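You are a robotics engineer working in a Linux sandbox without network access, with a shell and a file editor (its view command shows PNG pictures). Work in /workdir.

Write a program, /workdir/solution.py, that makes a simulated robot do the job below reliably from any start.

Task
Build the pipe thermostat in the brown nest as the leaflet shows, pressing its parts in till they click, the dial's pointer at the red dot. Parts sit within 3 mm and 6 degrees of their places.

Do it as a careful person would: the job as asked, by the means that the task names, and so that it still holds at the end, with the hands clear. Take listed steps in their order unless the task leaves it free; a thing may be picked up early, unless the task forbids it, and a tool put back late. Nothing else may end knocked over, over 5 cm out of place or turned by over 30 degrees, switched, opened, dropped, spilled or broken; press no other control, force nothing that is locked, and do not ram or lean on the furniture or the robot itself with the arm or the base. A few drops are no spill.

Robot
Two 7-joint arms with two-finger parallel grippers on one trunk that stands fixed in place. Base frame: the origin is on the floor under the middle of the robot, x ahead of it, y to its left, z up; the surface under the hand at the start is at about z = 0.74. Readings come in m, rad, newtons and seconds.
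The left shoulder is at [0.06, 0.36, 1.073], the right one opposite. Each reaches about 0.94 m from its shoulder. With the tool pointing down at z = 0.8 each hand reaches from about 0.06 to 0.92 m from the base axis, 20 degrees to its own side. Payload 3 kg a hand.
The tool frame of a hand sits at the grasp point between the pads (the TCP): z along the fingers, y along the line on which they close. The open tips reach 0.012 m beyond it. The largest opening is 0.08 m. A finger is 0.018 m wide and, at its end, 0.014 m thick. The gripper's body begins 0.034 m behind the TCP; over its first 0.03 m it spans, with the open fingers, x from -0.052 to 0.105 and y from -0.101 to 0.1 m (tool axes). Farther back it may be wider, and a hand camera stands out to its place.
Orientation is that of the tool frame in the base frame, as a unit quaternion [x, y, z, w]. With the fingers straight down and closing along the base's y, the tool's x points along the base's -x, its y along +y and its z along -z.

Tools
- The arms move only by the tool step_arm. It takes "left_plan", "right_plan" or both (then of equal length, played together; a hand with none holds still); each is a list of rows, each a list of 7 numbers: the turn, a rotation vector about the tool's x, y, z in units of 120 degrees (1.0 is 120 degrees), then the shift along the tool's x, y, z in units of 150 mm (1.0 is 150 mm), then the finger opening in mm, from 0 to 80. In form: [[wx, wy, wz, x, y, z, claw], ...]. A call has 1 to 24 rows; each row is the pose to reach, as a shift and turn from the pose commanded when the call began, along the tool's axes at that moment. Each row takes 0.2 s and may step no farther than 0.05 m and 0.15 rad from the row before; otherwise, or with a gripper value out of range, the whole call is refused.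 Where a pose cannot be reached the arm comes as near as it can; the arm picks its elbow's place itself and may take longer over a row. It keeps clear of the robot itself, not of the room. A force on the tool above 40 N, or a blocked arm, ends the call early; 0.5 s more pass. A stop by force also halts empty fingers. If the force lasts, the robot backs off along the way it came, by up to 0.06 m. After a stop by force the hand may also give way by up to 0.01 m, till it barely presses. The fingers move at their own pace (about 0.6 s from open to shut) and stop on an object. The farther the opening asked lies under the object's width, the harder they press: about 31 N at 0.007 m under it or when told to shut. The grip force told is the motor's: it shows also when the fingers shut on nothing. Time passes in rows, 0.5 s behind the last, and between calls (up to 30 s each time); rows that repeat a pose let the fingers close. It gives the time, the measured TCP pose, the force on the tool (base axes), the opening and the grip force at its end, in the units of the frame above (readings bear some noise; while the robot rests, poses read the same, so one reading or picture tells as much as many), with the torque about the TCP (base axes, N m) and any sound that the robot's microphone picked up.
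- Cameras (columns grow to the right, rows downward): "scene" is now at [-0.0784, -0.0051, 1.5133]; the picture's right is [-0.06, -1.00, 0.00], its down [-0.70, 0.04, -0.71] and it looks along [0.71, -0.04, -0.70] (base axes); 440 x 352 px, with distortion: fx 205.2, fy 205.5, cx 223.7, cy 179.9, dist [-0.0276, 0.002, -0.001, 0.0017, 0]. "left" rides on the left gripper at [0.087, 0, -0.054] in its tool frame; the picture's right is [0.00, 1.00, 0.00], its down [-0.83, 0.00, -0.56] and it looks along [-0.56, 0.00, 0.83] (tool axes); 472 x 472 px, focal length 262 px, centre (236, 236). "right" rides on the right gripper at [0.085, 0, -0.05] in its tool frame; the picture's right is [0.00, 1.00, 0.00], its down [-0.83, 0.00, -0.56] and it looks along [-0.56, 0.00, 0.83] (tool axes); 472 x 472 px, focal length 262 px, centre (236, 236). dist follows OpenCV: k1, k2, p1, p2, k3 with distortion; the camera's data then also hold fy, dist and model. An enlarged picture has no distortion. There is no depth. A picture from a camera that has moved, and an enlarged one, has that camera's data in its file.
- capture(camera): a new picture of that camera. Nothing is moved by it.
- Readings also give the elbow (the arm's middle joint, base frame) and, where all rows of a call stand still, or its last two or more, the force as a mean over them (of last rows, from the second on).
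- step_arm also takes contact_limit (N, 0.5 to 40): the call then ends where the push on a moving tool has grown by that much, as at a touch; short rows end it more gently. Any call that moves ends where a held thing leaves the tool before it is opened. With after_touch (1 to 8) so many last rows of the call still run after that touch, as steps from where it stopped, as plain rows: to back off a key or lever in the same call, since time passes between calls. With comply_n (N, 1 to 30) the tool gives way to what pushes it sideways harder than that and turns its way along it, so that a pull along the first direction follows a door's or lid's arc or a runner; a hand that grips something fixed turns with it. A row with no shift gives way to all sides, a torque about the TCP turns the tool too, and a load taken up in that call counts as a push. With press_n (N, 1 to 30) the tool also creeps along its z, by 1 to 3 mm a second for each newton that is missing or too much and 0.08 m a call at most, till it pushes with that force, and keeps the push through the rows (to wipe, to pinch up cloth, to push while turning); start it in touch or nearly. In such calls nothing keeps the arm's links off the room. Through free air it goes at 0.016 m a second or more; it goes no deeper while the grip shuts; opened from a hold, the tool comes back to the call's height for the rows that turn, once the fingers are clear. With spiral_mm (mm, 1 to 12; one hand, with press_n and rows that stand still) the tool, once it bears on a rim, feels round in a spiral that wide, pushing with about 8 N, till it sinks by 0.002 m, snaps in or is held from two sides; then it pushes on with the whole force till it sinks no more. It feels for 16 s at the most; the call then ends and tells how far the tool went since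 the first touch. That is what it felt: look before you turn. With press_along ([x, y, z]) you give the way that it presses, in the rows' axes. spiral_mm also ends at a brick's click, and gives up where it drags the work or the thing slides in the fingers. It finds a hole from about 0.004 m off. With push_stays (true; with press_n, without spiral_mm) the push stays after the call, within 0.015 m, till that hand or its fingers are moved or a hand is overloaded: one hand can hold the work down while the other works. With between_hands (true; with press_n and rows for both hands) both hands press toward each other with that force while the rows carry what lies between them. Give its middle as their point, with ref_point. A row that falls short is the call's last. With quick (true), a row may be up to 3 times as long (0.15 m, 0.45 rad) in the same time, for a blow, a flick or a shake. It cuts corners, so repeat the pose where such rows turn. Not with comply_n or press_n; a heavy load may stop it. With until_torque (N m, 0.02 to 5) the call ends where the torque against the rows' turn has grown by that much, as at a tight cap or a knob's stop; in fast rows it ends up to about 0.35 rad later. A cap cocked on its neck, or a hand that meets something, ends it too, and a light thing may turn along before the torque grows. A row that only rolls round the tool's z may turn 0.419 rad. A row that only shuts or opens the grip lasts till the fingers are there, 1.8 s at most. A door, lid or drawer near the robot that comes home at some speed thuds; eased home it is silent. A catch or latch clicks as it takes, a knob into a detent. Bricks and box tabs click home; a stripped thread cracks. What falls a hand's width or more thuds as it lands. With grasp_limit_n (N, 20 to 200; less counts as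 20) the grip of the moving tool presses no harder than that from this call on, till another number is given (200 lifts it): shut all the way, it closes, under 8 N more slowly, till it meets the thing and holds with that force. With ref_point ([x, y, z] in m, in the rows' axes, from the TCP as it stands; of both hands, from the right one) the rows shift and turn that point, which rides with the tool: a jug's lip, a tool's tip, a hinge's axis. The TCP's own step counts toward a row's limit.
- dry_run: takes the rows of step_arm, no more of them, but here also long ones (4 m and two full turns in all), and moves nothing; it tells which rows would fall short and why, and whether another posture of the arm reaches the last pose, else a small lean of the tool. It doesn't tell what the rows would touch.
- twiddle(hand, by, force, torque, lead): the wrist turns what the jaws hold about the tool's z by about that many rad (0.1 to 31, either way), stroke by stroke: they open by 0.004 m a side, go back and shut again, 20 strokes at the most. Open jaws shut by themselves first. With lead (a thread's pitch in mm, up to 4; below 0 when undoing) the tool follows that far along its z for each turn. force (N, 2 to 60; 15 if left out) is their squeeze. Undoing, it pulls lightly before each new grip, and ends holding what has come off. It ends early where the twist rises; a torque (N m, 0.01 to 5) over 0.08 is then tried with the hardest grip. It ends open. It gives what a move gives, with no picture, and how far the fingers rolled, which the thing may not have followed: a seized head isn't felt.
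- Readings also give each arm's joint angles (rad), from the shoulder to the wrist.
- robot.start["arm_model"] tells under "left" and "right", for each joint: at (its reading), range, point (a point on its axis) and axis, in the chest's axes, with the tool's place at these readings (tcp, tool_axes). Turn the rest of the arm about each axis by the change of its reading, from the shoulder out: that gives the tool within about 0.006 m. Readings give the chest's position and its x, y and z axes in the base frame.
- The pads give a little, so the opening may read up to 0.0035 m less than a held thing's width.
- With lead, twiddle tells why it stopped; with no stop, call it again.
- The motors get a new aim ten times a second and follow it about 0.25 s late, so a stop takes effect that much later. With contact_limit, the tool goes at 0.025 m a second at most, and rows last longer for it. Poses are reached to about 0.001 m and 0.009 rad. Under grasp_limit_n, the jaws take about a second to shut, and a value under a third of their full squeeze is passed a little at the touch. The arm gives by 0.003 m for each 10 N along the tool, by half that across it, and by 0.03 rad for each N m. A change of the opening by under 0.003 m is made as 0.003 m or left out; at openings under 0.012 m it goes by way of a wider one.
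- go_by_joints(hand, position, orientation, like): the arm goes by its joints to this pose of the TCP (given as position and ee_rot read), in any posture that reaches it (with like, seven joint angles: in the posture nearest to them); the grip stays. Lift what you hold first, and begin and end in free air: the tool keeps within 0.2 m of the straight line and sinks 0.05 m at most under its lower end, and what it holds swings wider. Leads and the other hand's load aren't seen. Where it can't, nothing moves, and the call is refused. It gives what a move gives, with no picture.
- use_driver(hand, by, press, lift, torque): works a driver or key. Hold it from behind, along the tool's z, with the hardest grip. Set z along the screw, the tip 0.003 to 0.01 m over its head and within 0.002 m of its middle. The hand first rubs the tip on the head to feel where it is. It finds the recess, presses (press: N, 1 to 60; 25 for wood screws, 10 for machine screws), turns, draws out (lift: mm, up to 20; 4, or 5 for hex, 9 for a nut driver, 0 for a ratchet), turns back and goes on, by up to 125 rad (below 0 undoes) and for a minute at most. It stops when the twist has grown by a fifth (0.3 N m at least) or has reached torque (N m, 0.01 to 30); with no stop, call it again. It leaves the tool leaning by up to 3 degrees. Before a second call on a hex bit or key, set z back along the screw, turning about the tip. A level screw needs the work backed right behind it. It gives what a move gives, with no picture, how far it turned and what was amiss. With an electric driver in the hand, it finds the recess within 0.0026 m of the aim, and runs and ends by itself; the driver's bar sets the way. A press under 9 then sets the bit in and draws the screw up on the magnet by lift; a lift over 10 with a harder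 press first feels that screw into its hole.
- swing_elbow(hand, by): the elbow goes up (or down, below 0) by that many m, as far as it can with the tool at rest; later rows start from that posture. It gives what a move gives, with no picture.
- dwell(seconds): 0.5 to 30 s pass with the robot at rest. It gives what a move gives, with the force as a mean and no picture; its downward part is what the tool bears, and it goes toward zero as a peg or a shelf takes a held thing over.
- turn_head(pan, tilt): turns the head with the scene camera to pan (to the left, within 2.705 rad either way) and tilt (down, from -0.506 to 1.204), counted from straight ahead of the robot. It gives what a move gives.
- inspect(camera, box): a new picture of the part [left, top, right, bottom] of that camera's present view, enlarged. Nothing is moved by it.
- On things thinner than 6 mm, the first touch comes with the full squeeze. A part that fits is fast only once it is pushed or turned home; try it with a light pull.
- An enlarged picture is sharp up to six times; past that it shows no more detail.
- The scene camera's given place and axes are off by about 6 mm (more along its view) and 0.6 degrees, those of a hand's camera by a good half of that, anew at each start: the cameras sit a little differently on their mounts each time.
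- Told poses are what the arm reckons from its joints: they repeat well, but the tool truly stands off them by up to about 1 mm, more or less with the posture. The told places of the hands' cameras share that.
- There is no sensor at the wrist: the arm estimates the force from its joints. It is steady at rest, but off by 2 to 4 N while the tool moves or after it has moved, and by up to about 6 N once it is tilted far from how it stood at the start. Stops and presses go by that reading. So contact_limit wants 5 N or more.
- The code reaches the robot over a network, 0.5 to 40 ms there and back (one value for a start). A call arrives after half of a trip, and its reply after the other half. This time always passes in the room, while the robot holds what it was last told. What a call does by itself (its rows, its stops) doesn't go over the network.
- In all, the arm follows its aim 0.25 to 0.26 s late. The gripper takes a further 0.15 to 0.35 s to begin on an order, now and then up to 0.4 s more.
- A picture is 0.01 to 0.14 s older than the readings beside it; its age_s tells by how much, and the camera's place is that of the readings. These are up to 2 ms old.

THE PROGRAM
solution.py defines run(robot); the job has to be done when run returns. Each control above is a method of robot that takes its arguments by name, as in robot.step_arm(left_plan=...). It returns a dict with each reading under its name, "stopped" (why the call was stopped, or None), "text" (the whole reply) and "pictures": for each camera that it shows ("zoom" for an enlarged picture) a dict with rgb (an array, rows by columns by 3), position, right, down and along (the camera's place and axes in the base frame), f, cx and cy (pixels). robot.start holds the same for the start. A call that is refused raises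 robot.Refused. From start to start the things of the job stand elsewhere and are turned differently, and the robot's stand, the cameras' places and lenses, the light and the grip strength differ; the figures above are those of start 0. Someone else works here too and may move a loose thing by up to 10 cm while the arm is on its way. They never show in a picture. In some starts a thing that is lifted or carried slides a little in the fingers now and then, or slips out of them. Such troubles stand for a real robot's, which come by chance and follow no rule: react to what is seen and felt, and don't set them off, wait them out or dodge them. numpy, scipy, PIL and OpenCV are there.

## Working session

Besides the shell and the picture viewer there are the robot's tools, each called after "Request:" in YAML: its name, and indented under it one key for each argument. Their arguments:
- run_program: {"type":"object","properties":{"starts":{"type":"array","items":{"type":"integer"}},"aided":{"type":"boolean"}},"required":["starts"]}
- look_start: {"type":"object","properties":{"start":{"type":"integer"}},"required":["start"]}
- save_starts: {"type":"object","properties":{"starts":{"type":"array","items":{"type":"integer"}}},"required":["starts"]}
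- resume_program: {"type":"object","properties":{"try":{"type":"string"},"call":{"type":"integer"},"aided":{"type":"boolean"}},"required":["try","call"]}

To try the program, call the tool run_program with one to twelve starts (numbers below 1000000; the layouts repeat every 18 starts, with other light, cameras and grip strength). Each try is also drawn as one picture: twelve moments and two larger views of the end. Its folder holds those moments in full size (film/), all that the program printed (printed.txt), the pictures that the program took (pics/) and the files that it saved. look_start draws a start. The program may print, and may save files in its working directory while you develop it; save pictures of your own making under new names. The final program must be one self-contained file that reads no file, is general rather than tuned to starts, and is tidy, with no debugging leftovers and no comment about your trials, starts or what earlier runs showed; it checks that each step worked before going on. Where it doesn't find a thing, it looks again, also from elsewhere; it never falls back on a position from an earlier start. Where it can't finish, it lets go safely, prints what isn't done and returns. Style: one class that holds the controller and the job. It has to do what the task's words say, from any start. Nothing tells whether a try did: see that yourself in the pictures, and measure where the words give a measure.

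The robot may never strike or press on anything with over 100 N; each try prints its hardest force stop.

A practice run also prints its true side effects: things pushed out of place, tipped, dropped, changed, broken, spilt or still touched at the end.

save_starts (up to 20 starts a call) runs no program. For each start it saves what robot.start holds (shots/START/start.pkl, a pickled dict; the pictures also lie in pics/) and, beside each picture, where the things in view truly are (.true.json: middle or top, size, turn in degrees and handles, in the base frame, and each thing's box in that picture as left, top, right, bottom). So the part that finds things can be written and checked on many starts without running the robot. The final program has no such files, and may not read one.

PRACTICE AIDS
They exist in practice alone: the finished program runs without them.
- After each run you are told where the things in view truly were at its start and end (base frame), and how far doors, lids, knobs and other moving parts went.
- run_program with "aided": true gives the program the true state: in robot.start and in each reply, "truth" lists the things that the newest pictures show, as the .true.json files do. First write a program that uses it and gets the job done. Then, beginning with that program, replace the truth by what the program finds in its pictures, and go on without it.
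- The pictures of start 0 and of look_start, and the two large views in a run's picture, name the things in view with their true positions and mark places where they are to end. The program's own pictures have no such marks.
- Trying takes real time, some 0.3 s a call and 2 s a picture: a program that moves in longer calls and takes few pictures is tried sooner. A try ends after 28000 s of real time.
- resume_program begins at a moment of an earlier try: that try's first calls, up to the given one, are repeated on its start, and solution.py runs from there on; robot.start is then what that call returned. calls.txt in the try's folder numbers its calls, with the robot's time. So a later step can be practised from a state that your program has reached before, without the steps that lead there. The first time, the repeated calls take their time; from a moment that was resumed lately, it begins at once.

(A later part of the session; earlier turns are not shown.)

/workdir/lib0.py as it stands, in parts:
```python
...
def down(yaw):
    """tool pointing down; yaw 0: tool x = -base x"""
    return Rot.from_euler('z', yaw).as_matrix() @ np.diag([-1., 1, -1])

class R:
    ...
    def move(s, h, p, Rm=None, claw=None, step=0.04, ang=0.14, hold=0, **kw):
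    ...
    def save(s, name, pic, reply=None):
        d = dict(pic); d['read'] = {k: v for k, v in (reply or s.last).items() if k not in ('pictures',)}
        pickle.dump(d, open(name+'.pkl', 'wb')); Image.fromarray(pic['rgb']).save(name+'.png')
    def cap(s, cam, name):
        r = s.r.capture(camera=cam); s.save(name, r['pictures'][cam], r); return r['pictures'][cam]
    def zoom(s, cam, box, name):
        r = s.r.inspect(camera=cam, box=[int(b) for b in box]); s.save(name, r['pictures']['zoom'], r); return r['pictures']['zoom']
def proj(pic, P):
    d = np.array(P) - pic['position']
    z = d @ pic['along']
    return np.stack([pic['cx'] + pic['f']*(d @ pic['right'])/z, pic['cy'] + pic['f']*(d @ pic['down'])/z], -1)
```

Request:
run_program:
  starts: [0]
  aided: true

```text
start 0: the program ran to its end; ended at 7 s after 15 calls; force stops 0; side effects: none; picture: runs/003_start0/film.png
truly, at the start (base frame, m): black base shell middle [0.733, 0.208, 0.748], turned -167.0 degrees; brown bimetal switch middle [0.844, 0.358, 0.754], turned -146.0 degrees; white terminal block middle [0.64, -0.034, 0.749], turned -127.0 degrees; orange pilot light middle [0.58, -0.018, 0.746], turned -158.0 degrees; black cable grommet middle [0.663, -0.148, 0.749], turned 65.0 degrees; cream cover middle [0.8, -0.394, 0.754], turned -23.0 degrees; black dial middle [0.737, -0.225, 0.747], turned 12.0 degrees; yellow test lead middle [0.669, -0.57, 0.742]; yellow sample thermostat middle [0.782, -0.548, 0.745], turned -90.0 degrees; leaflet middle [0.976, -0.033, 0.873], turned -108.0 degrees; yellow test plug middle [0.779, -0.592, 0.745], turned -90.0 degrees
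truly, at the end (base frame, m): black base shell middle [0.733, 0.208, 0.748], turned -167.0 degrees; brown bimetal switch middle [0.844, 0.358, 0.754], turned -146.0 degrees; white terminal block middle [0.64, -0.034, 0.749], turned -127.0 degrees; orange pilot light middle [0.58, -0.018, 0.746], turned -158.0 degrees; black dial middle [0.737, -0.225, 0.747], turned 12.0 degrees; leaflet middle [0.976, -0.033, 0.873], turned -108.0 degrees
4.85 times; it has an f, cx and cy of its own
{'position': array([-0.0784, -0.0051,  1.5133]), 'right': array([-0.0598, -0.9982,  0.    ]), 'down': array([-0.7026,  0.0421, -0.7103]), 'along': array([ 0.7091, -0.0424, -0.7039]), 'f': 994.9, 'cx': 233.5, 'cy': 388.7, 'age_s': 0.049, 'rgb': (351, 440, 3)}
0.7946622371673584 dict_keys(['stopped', 'text', 'time', 'left_position', 'left_ee_rot', 'left_ft_force', 'left_torque', 'left_gripper_width', 'left_finger_force', 'left_joint angles', 'left_elbow', 'right_position', 'right_ee_rot', 'right_ft_force', 'right_torque', 'right_gripper_width', 'right_finger_force', 'right_joint angles', 'right_elbow', "left joints allow a turn about the tool's z of", 'chest position', 'chest axes', 'head pan, tilt', 'truth', 'pictures']) time: 1.4
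left_position: [0.5501, 0.301, 1.0491]
left_ee_rot: [0.001, 1.0, -0.001, 0.0]
left_ft_force: [-0.1, -0.7, -1.4]
left_torque: [-0.07, -0.19, -0.11]
left_gripper_width: 0.08
left_finger_force: 0.1
left_joint angles: [0.101, -0.138, 0.019, 2.288, 0.005, 0.99, 0.115]
left_elbow: [0.098, 0.3549, 1.3971]
right_position: [0.6472, -0.2577, 0.9968]
right_ee_rot: [0.001, 1.0, 0.0, 0.001]
right_ft_force: [0.3, -1.0, -0.3]
right_torque: [-0.01, -0.01, 0.0]
right_gripper_width: 0.08
right_finger_force: 0.0
right_joint angles: [0.089, 0.218, 0.087, 1.984, -0.024, 0.937, 0.19]
right_elbow: [0.207, -0.3399, 1.3639]
left joints allow a turn about the tool's z of: [3.84, -1.92]
chest position: [0.0004, 0.0, 1.0729]
chest axes: [[1.0, 0.0001, -0.0003], [-0.0001, 1.0, 0.0], [0.0003, 0.0, 1.0]]
head pan, tilt: [-0.059, 0.78] []
```

```bash
cd /workdir; ls -R runs/003_start0 | head -80; cat runs/003_start0/calls.txt
```

```text
runs/003_start0:
calls.txt
film
film.png
leaf0.pkl
leaf0.png
leaf1.pkl
leaf1.png
leaf1_00.pkl
leaf1_00.png
leaf1_01.pkl
leaf1_01.png
leaf1_02.pkl
leaf1_02.png
leaf1_10.pkl
leaf1_10.png
leaf1_11.pkl
leaf1_11.png
leaf1_12.pkl
leaf1_12.png
leaf1_20.pkl
leaf1_20.png
leaf1_21.pkl
leaf1_21.png
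leaf1_22.pkl
leaf1_22.png
pics
printed.txt
solution.py
z_scene.pkl
z_scene.png

runs/003_start0/film:
00_0s.png
01_0s.png
02_0s.png
03_5s.png
04_5s.png
05_5s.png
06_5s.png
07_5s.png
08_5s.png
09_7s.png
10_7s.png
11_7s.png

runs/003_start0/pics:
000_left.json
000_left.png
000_right.json
000_right.png
000_scene.json
000_scene.png
001_zoom.json
001_zoom.png
004_right.json
004_right.png
007_right.json
007_right.png
008_zoom.json
008_zoom.png
009_zoom.json
009_zoom.png
010_zoom.json
010_zoom.png
011_zoom.json
011_zoom.png
012_zoom.json
012_zoom.png
013_zoom.json
013_zoom.png
014_zoom.json
014_zoom.png
015_zoom.json
015_zoom.png
016_zoom.json
016_zoom.png
1 0.0 s inspect
2 1.4 s step_arm
3 3.8 s step_arm
4 3.8 s capture
5 5.3 s step_arm
6 5.3 s capture
7 5.4 s inspect
8 5.6 s inspect
9 5.7 s inspect
10 5.9 s inspect
11 6.0 s inspect
12 6.2 s inspect
13 6.3 s inspect
14 6.5 s inspect
15 6.6 s inspect
```

View /workdir/runs/003_start0/leaf1.png

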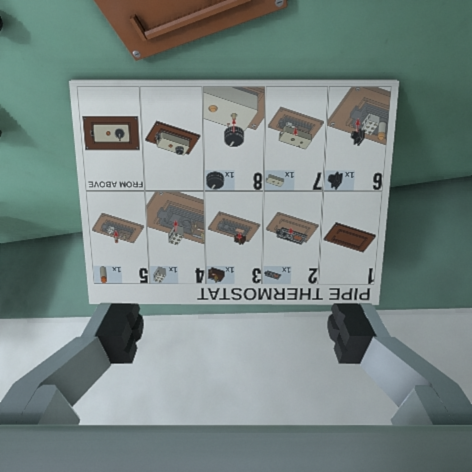

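View /workdir/runs/003_start0/z_scene.png

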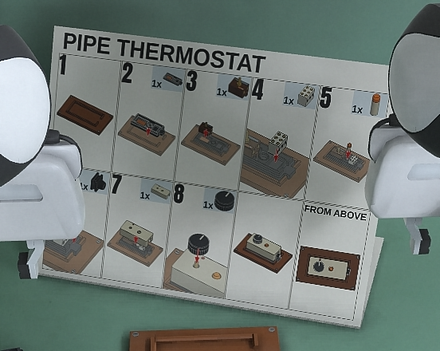

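View /workdir/runs/003_start0/film.png

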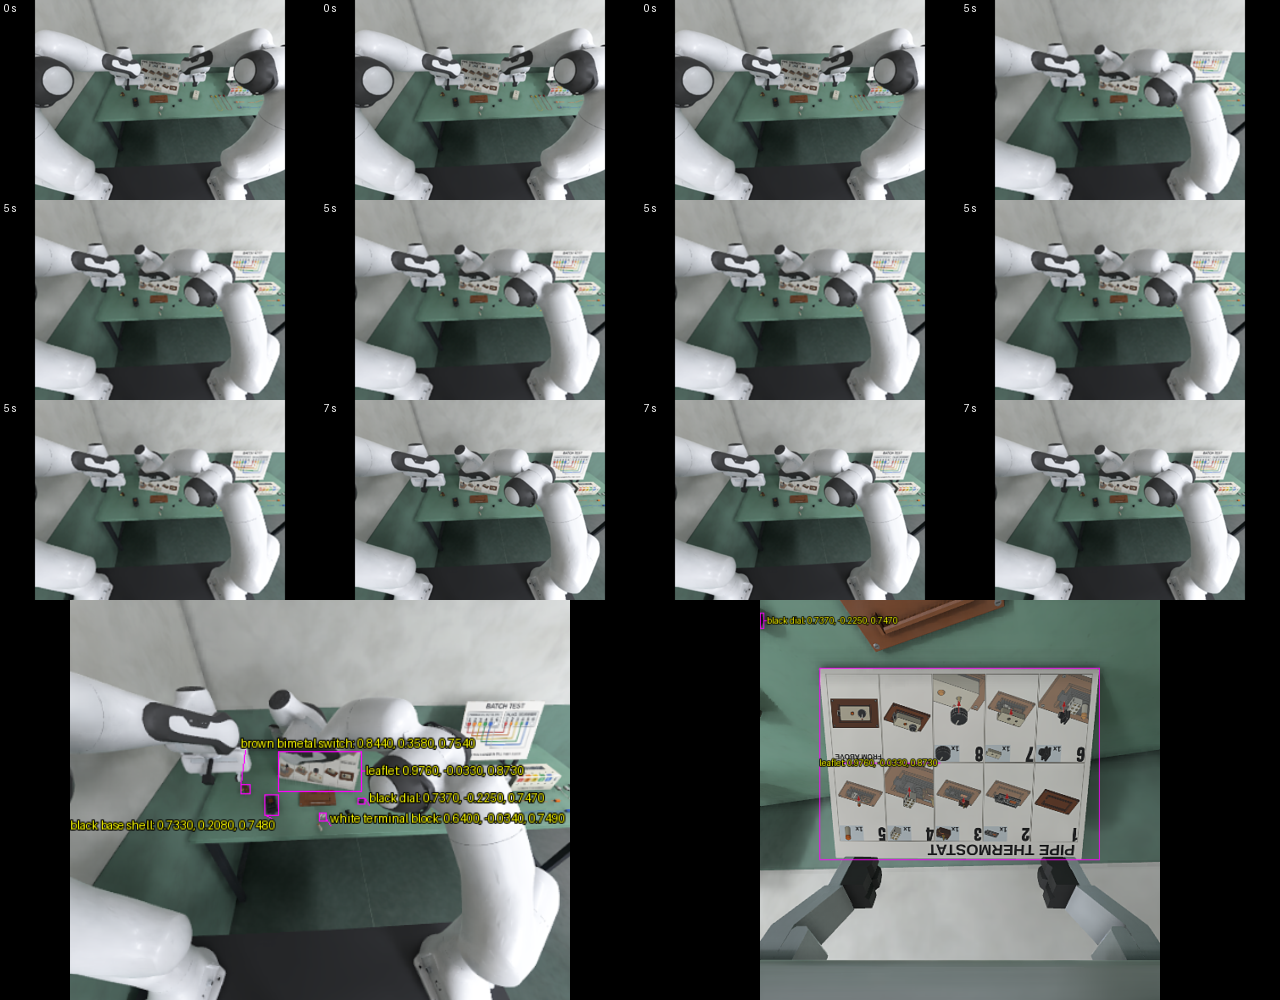

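```bash
cd /workdir; cat lib0.py > solution.py; cat >> solution.py <<'EOF'
def run(robot):
    s = R(robot)
    r = s.move('left', [0.45,0.45,1.05])
    Rm = Rot.from_euler('z', np.radians(-18)).as_matrix() @ Rot.from_euler('y', np.radians(-35)).as_matrix() @ down(0)
    s.move('right', [0.76,0.04,1.05], Rm)
    pic = s.cap('right', 'leaf1')
    for i,x in enumerate([110,171,234,296,358]):
        s.zoom('right', [x-48, 92, x+48, 188], f'pan{10-i}')
    for i,x in enumerate([116,176,234,293,352]):
        s.zoom('right', [x-48, 190, x+48, 286], f'pan{5-i}')
    Rm = Rot.from_euler('y', np.radians(30)).as_matrix() @ down(0)
    s.move('right', [0.68,0.0,0.92], Rm)
    s.cap('right', 'nest0')
EOF
```

```text
(no output)
```

Request:
run_program:
  starts: [0]
  aided: true

```text
start 0: the program ran to its end; ended at 9 s after 15 calls; force stops 0; side effects: none; picture: runs/004_start0/film.png
truly, at the start (base frame, m): black base shell middle [0.733, 0.208, 0.748], turned -167.0 degrees; brown bimetal switch middle [0.844, 0.358, 0.754], turned -146.0 degrees; white terminal block middle [0.64, -0.034, 0.749], turned -127.0 degrees; orange pilot light middle [0.58, -0.018, 0.746], turned -158.0 degrees; black cable grommet middle [0.663, -0.148, 0.749], turned 65.0 degrees; cream cover middle [0.8, -0.394, 0.754], turned -23.0 degrees; black dial middle [0.737, -0.225, 0.747], turned 12.0 degrees; yellow test lead middle [0.669, -0.57, 0.742]; yellow sample thermostat middle [0.782, -0.548, 0.745], turned -90.0 degrees; leaflet middle [0.976, -0.033, 0.873], turned -108.0 degrees; yellow test plug middle [0.779, -0.592, 0.745], turned -90.0 degrees
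truly, at the end (base frame, m): black base shell middle [0.733, 0.208, 0.748], turned -167.0 degrees; brown bimetal switch middle [0.844, 0.358, 0.754], turned -146.0 degrees; white terminal block middle [0.64, -0.034, 0.749], turned -127.0 degrees; orange pilot light middle [0.58, -0.018, 0.746], turned -158.0 degrees; black cable grommet middle [0.663, -0.148, 0.749], turned 65.0 degrees; black dial middle [0.737, -0.225, 0.747], turned 12.0 degrees; leaflet middle [0.976, -0.033, 0.873], turned -108.0 degrees
short right 0.016909169110278593 0.1298104507726651 time: 8.5
left_position: [0.45, 0.4498, 1.0499]
left_ee_rot: [0.0, 1.0, 0.003, 0.0]
left_ft_force: [-0.9, -4.4, -1.2]
left_torque: [0.11, -0.03, -0.08]
left_gripper_width: 0.08
left_finger_force: 0.1
left_joint angles: [-0.054, -0.433, -0.164, 2.569, -0.087, 1.002, -0.155]
left_elbow: [0.001, 0.37, 1.394]
right_position: [0.6884, 0.0044, 0.934]
right_ee_rot: [0.017, 0.98, -0.005, -0.198]
right_ft_force: [-1.1, -1.0, -1.5]
right_torque: [0.12, -0.14, -0.08]
right_gripper_width: 0.08
right_finger_force: 0.1
right_joint angles: [0.407, 1.218, 0.239, 0.45, -0.03, 1.834, 0.564]
right_elbow: [0.3501, -0.2142, 1.1068]
right hand out of reach, approached as far as the arm can: row 9 (row 9: the arm is stretched; short by 0.017 m and 0.122 rad)
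right joints allow a turn about the tool's z of: [1.571, -4.189]
chest position: [0.0001, -0.0001, 1.0729]
chest axes: [[1.0, 0.0, 0.0], [0.0, 1.0, 0.0001], [0.0, -0.0001, 1.0]]
head pan, tilt: [-0.059, 0.78]
```

```bash
cd /workdir; cat > mont.py <<'EOF'
import sys
from PIL import Image, ImageDraw
def mont(files, out, cols=3, rot=False, size=None, label=True):
    ims=[Image.open(f).convert('RGB') for f in files]
    if rot: ims=[i.rotate(180) for i in ims]
    if size: ims=[i.resize((size,int(size*i.height/i.width)),Image.LANCZOS) for i in ims]
    w=max(i.width for i in ims); h=max(i.height for i in ims)
    W=Image.new('RGB',(w*cols,h*((len(ims)+cols-1)//cols)))
    for k,i in enumerate(ims):
        if label: ImageDraw.Draw(i).text((3,3),'/'.join(files[k].split('/')[-2:]),fill=(255,255,0))
        W.paste(i,((k%cols)*w,(k//cols)*h))
    W.save(out)
if __name__=='__main__':
    import argparse
    a=argparse.ArgumentParser(); a.add_argument('out'); a.add_argument('files',nargs='+'); a.add_argument('-c',type=int,default=3); a.add_argument('-r',action='store_true'); a.add_argument('-s',type=int)
    a=a.parse_args(); mont(a.files,a.out,a.c,a.r,a.s)
EOF
D=runs/004_start0; python3 mont.py view/a.png $D/pan{1,2,3,4}.png -c 2 -r -s 700;  python3 mont.py view/b.png $D/pan{5,6,7,8}.png -c 2 -r -s 700; python3 mont.py view/c.png $D/pan{9,10}.png $D/nest0.png -c 2 -r -s 700
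```

```text
(no output)
```

View /workdir/view/a.png

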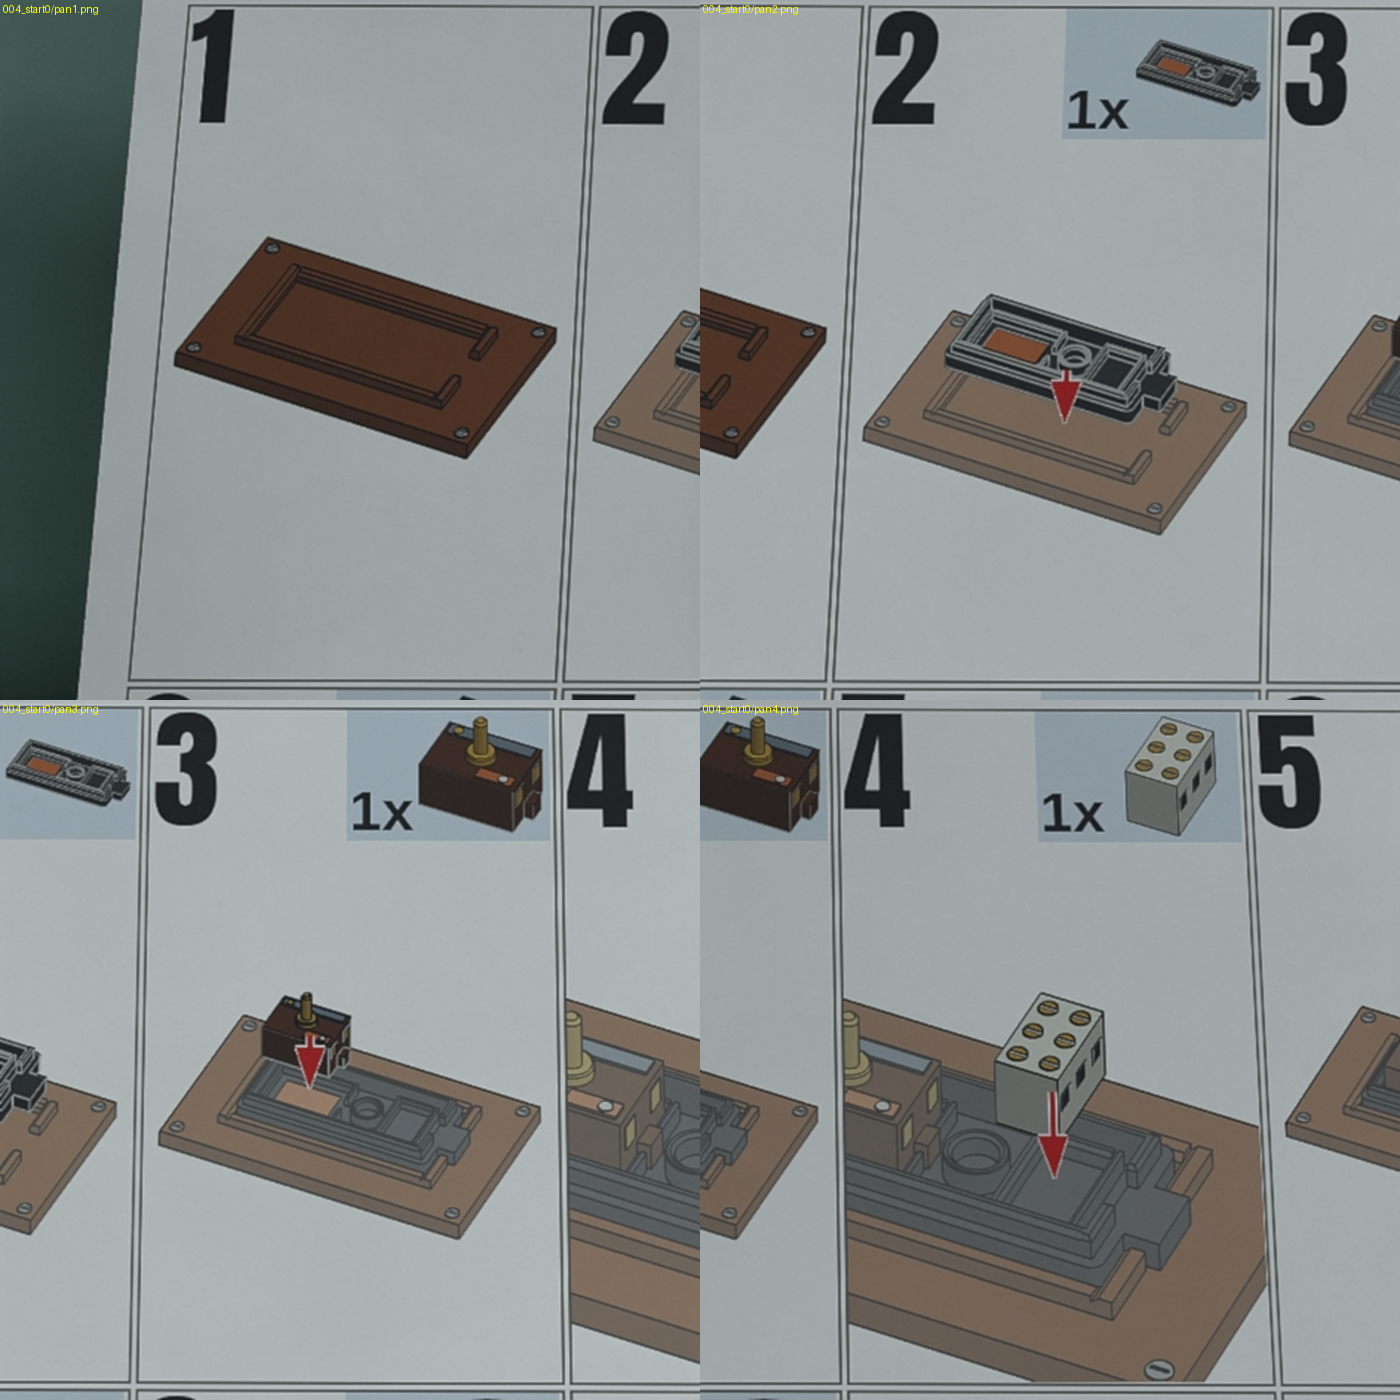

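View /workdir/view/b.png

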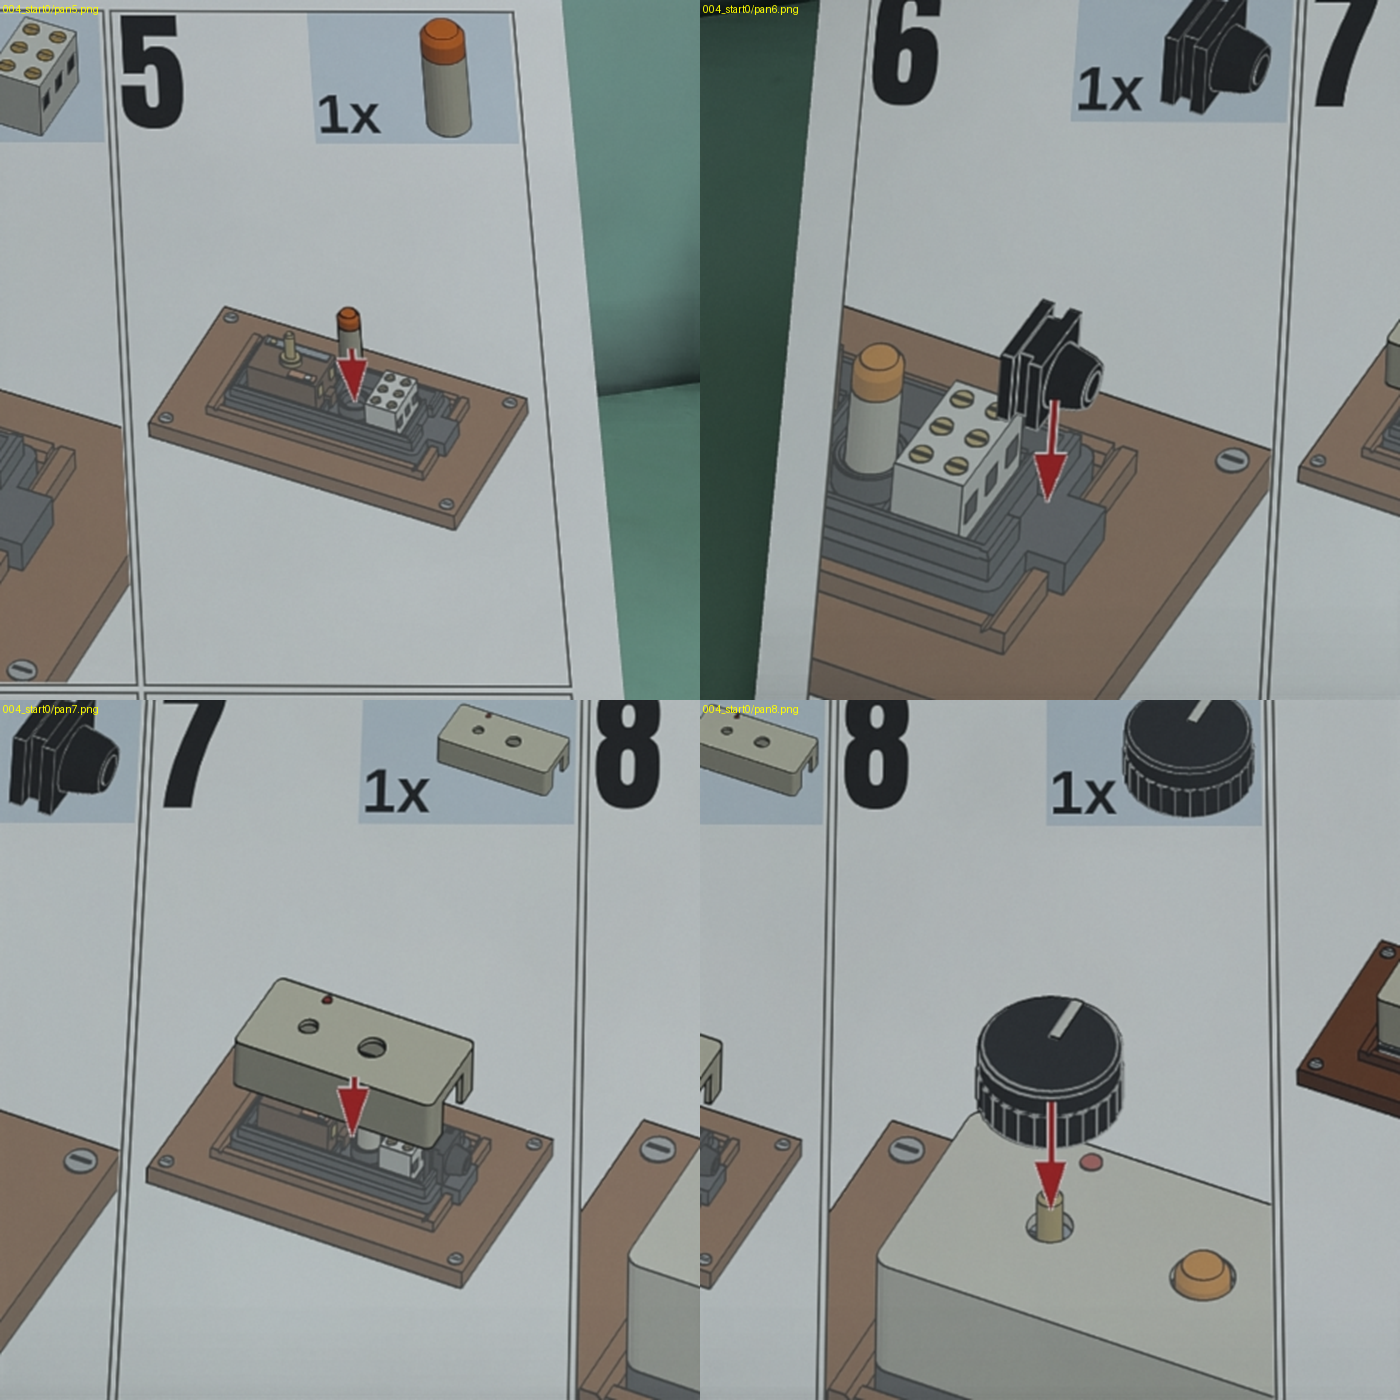

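View /workdir/view/c.png

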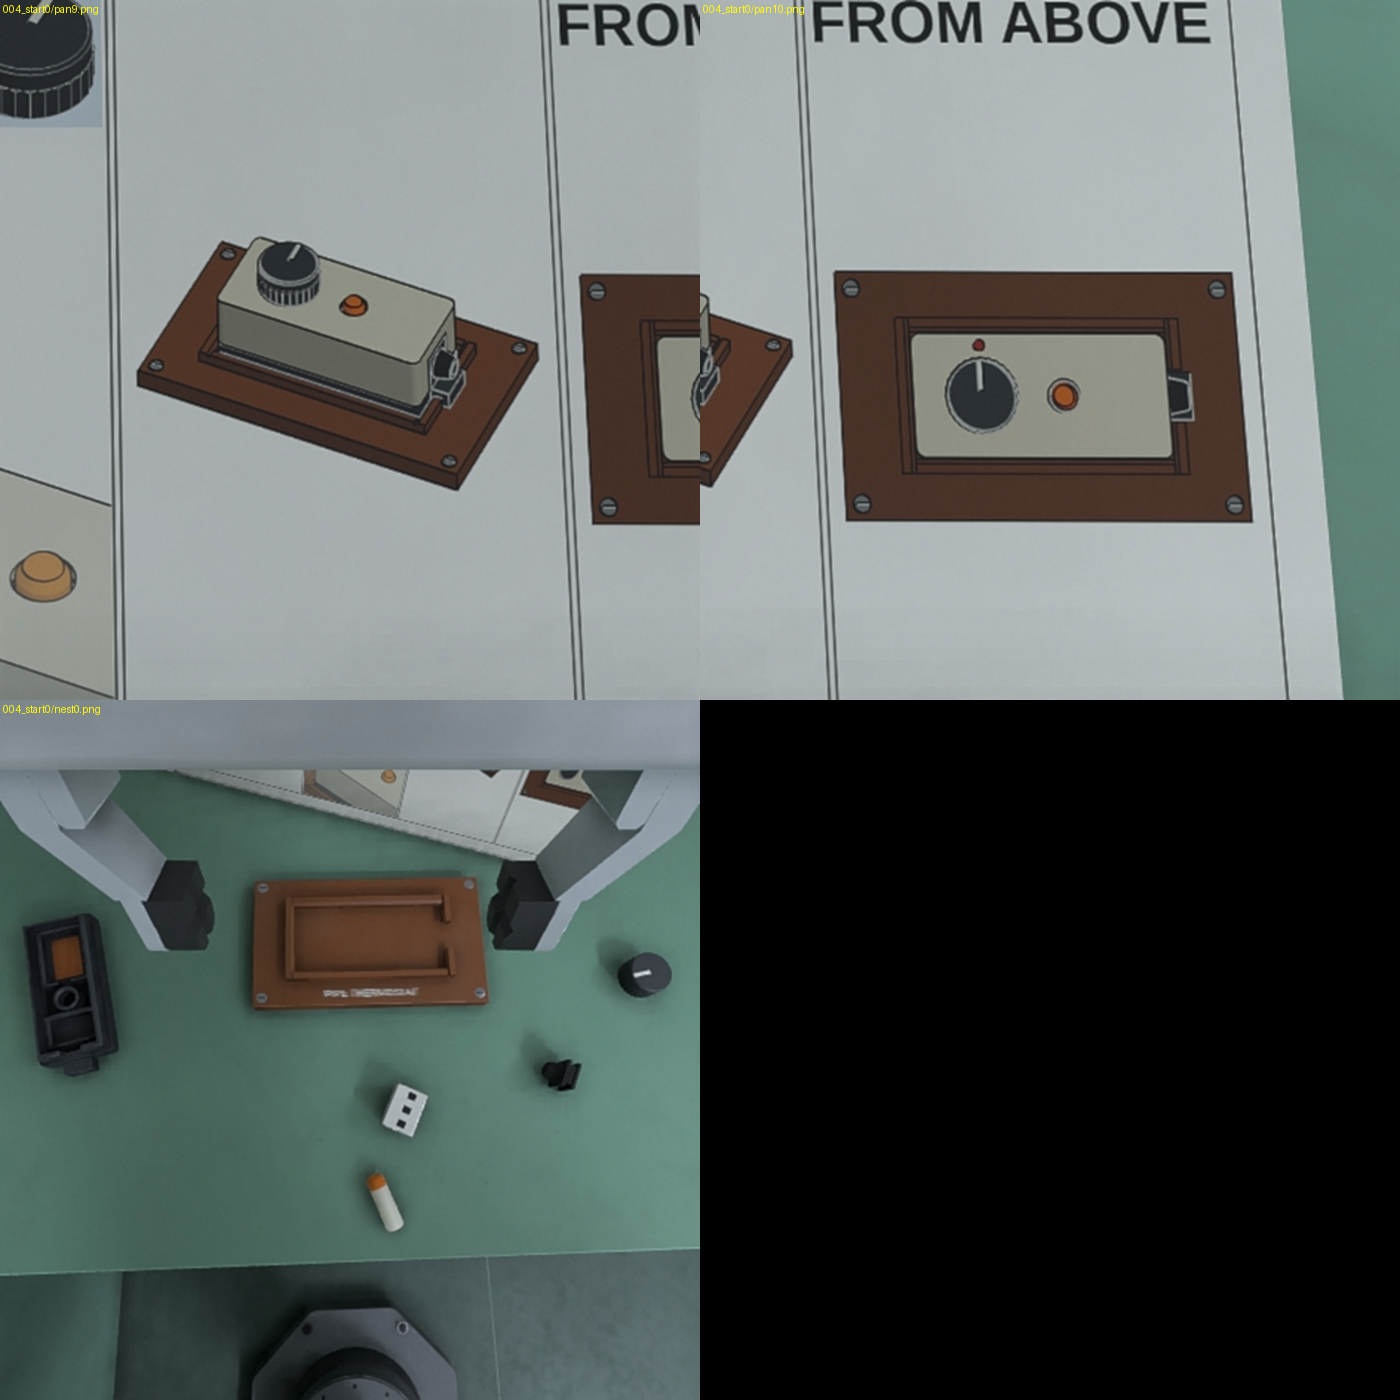

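```bash
cd /workdir; cat lib0.py > solution.py; cat >> solution.py <<'EOF'
def RY(d): return Rot.from_euler('y', np.radians(d)).as_matrix()
def RZ(d): return Rot.from_euler('z', np.radians(d)).as_matrix()
def RX(d): return Rot.from_euler('x', np.radians(d)).as_matrix()
def run(robot):
    s = R(robot)
    s.move('right', [0.55,-0.12,1.1], down(0), claw=30)
    # left camera looks along -y
    Rm = RX(-56) @ down(np.radians(-90))
    s.move('left', [0.55,0.16,1.12], Rm)
    pic = s.cap('left', 'side0')
    c = proj(pic, [0.53,-0.12,1.17]); s.zoom('left', [c[0]-110,c[1]-110,c[0]+110,c[1]+110], 'side1')
    c = proj(pic, [0.55,-0.12,1.115]); s.zoom('left', [c[0]-40,c[1]-40,c[0]+40,c[1]+40], 'side2')
    s.move('right', [0.55,-0.12,1.1], down(np.radians(90)), claw=30)
    c = proj(pic, [0.55,-0.12,1.17]); s.zoom('left', [c[0]-110,c[1]-110,c[0]+110,c[1]+110], 'front1')
    c = proj(pic, [0.55,-0.12,1.115]); s.zoom('left', [c[0]-40,c[1]-40,c[0]+40,c[1]+40], 'front2')
EOF
```

```text
(no output)
```

Request:
run_program:
  starts: [0]
  aided: true

```text
start 0: the program ran to its end; ended at 8 s after 8 calls; force stops 0; side effects: none; picture: runs/005_start0/film.png
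truly, at the start (base frame, m): black base shell middle [0.733, 0.208, 0.748], turned -167.0 degrees; brown bimetal switch middle [0.844, 0.358, 0.754], turned -146.0 degrees; white terminal block middle [0.64, -0.034, 0.749], turned -127.0 degrees; orange pilot light middle [0.58, -0.018, 0.746], turned -158.0 degrees; black cable grommet middle [0.663, -0.148, 0.749], turned 65.0 degrees; cream cover middle [0.8, -0.394, 0.754], turned -23.0 degrees; black dial middle [0.737, -0.225, 0.747], turned 12.0 degrees; yellow test lead middle [0.669, -0.57, 0.742]; yellow sample thermostat middle [0.782, -0.548, 0.745], turned -90.0 degrees; leaflet middle [0.976, -0.033, 0.873], turned -108.0 degrees; yellow test plug middle [0.779, -0.592, 0.745], turned -90.0 degrees
truly, at the end (base frame, m): black base shell middle [0.733, 0.208, 0.748], turned -167.0 degrees; brown bimetal switch middle [0.844, 0.358, 0.754], turned -146.0 degrees; white terminal block middle [0.64, -0.034, 0.749], turned -127.0 degrees; orange pilot light middle [0.58, -0.018, 0.746], turned -158.0 degrees; black cable grommet middle [0.663, -0.148, 0.749], turned 65.0 degrees; cream cover middle [0.8, -0.394, 0.754], turned -23.0 degrees; black dial middle [0.737, -0.225, 0.747], turned 12.0 degrees
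```

```bash
cd /workdir; cat > grid.py <<'EOF'
# overlay a tool-frame grid on a picture of the right hand
import pickle, numpy as np, cv2, sys
from lib0 import *
def overlay(f, plane, step, out, S=1.5):
    d=pickle.load(open(f,'rb')); p=np.array(d['read']['right_position']); Rm=Rot.from_quat(d['read']['right_ee_rot']).as_matrix()
    im=cv2.resize(d['rgb'],None,fx=S,fy=S,interpolation=cv2.INTER_CUBIC)
    ax=0 if plane=='x' else 1
    for a in np.arange(-0.12,0.121,step):
        for z in np.arange(-0.2,0.021,step):
            q=np.zeros(3); q[ax]=a; q[2]=z
            u=proj(d,p+Rm@q)*S
            cv2.circle(im,(int(u[0]),int(u[1])),2 if abs(a)>1e-6 and abs(z)>1e-6 else 3,(255,0,0) if abs(a)>1e-6 and abs(z)>1e-6 else (0,0,255),-1)
    Image.fromarray(im[::-1,::-1]).save(out)
D='runs/005_start0/'
overlay(D+'side1.pkl','x',0.02,'view/1.png');overlay(D+'side2.pkl','x',0.01,'view/2.png');overlay(D+'front1.pkl','y',0.02,'view/3.png');overlay(D+'front2.pkl','y',0.01,'view/4.png')
EOF
python3 grid.py; python3 mont.py view/a.png view/{1,2,3,4}.png -c 2
```

```text
Traceback (most recent call last):
  File "/workdir/grid.py", line 15, in <module>
    overlay(D+'side1.pkl','x',0.02,'view/1.png');overlay(D+'side2.pkl','x',0.01,'view/2.png');overlay(D+'front1.pkl','y',0.02,'view/3.png');overlay(D+'front2.pkl','y',0.01,'view/4.png')
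    ~~~~~~~^^^^^^^^^^^^^^^^^^^^^^^^^^^^^^^^^^^^^
  File "/workdir/grid.py", line 5, in overlay
    d=pickle.load(open(f,'rb')); p=np.array(d['read']['right_position']); Rm=Rot.from_quat(d['read']['right_ee_rot']).as_matrix()
                                            ~~~~~~~~~^^^^^^^^^^^^^^^^^^
KeyError: 'right_position'
Traceback (most recent call last):
  File "/workdir/mont.py", line 16, in <module>
    a=a.parse_args(); mont(a.files,a.out,a.c,a.r,a.s)
                      ~~~~^^^^^^^^^^^^^^^^^^^^^^^^^^^
  File "/workdir/mont.py", line 4, in mont
    ims=[Image.open(f).convert('RGB') for f in files]
         ~~~~~~~~~~^^^
FileNotFoundError: [Errno 2] No such file or directory: 'view/1.png'
```

View /workdir/view/a.png

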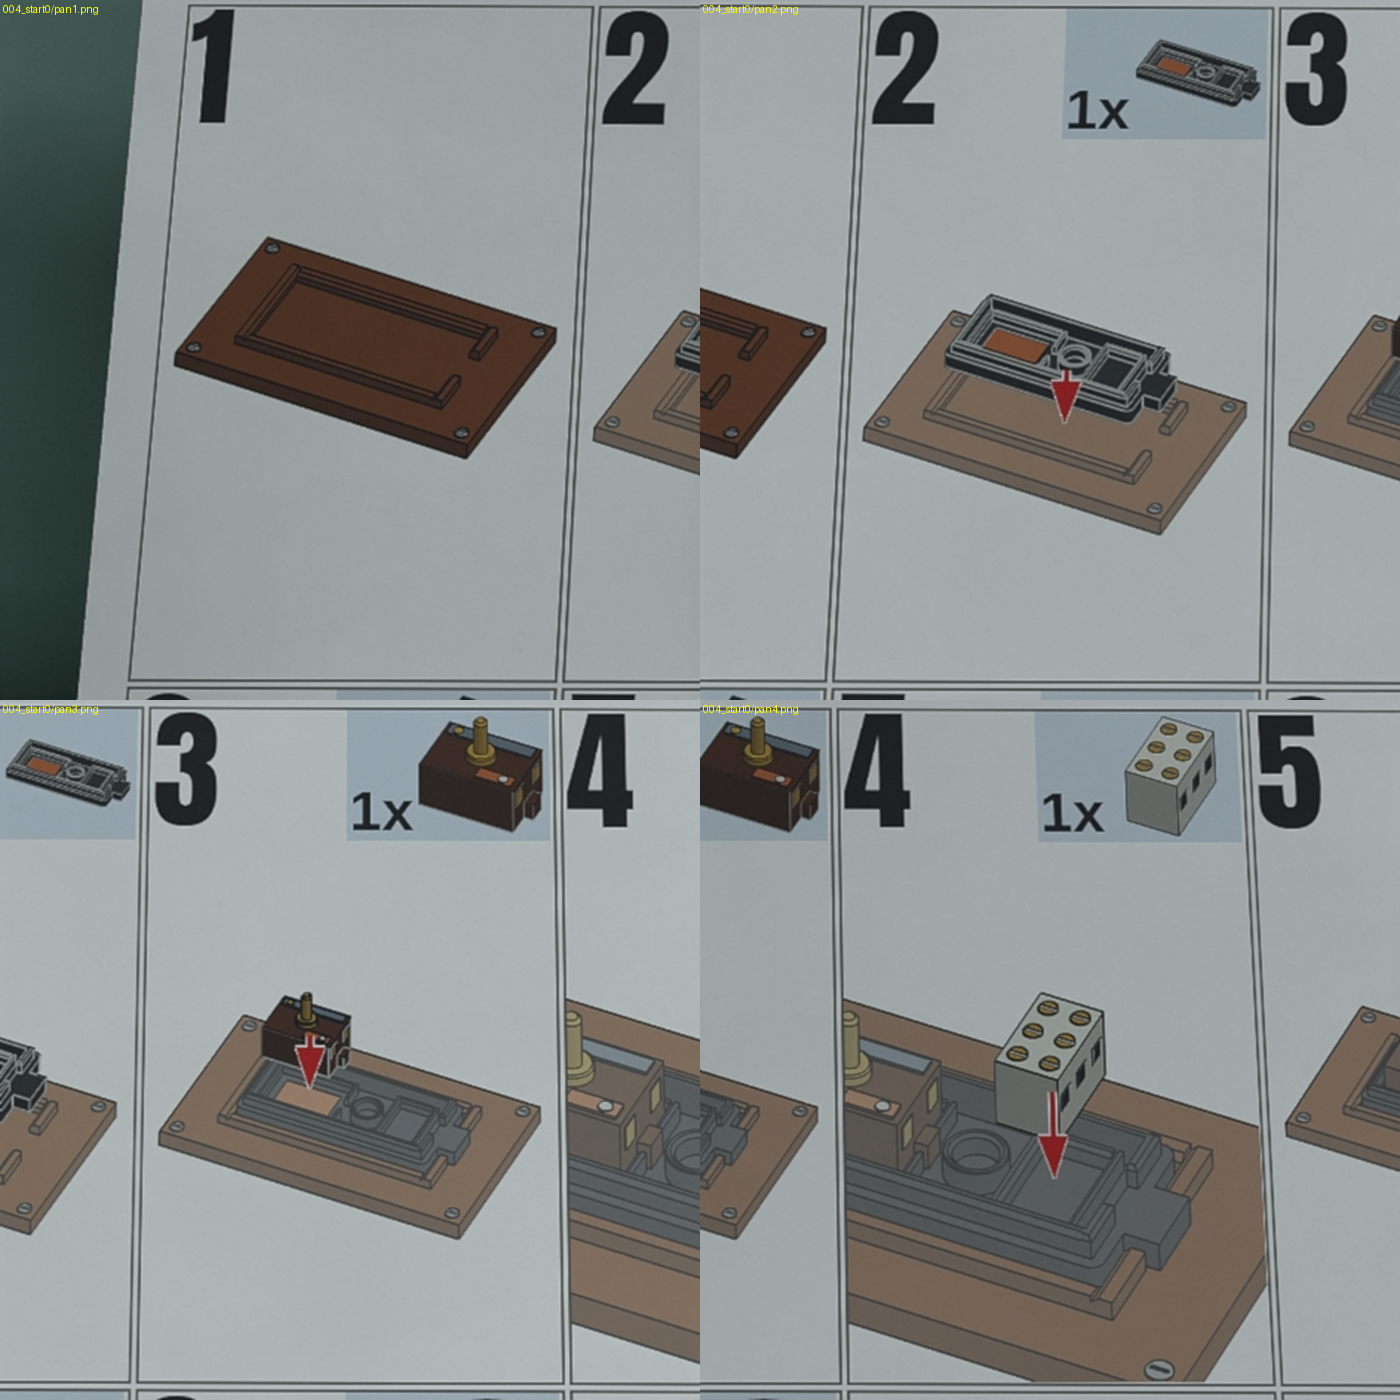

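```bash
cd /workdir; sed -i "s/p=np.array(d\['read'\]\['right_position'\]); Rm=Rot.from_quat(d\['read'\]\['right_ee_rot'\]).as_matrix()/p=np.array([0.55,-0.12,1.1]); Rm=down(0 if plane=='x' else np.pi\/2)/" grid.py; sed -i "s/(reply or s.last).items()/{**s.last, **(reply or {})}.items()/" lib0.py; python3 grid.py && python3 mont.py view/a.png view/{1,2,3,4}.png -c 2 -s 600 && echo ok
```

```text
ok
```

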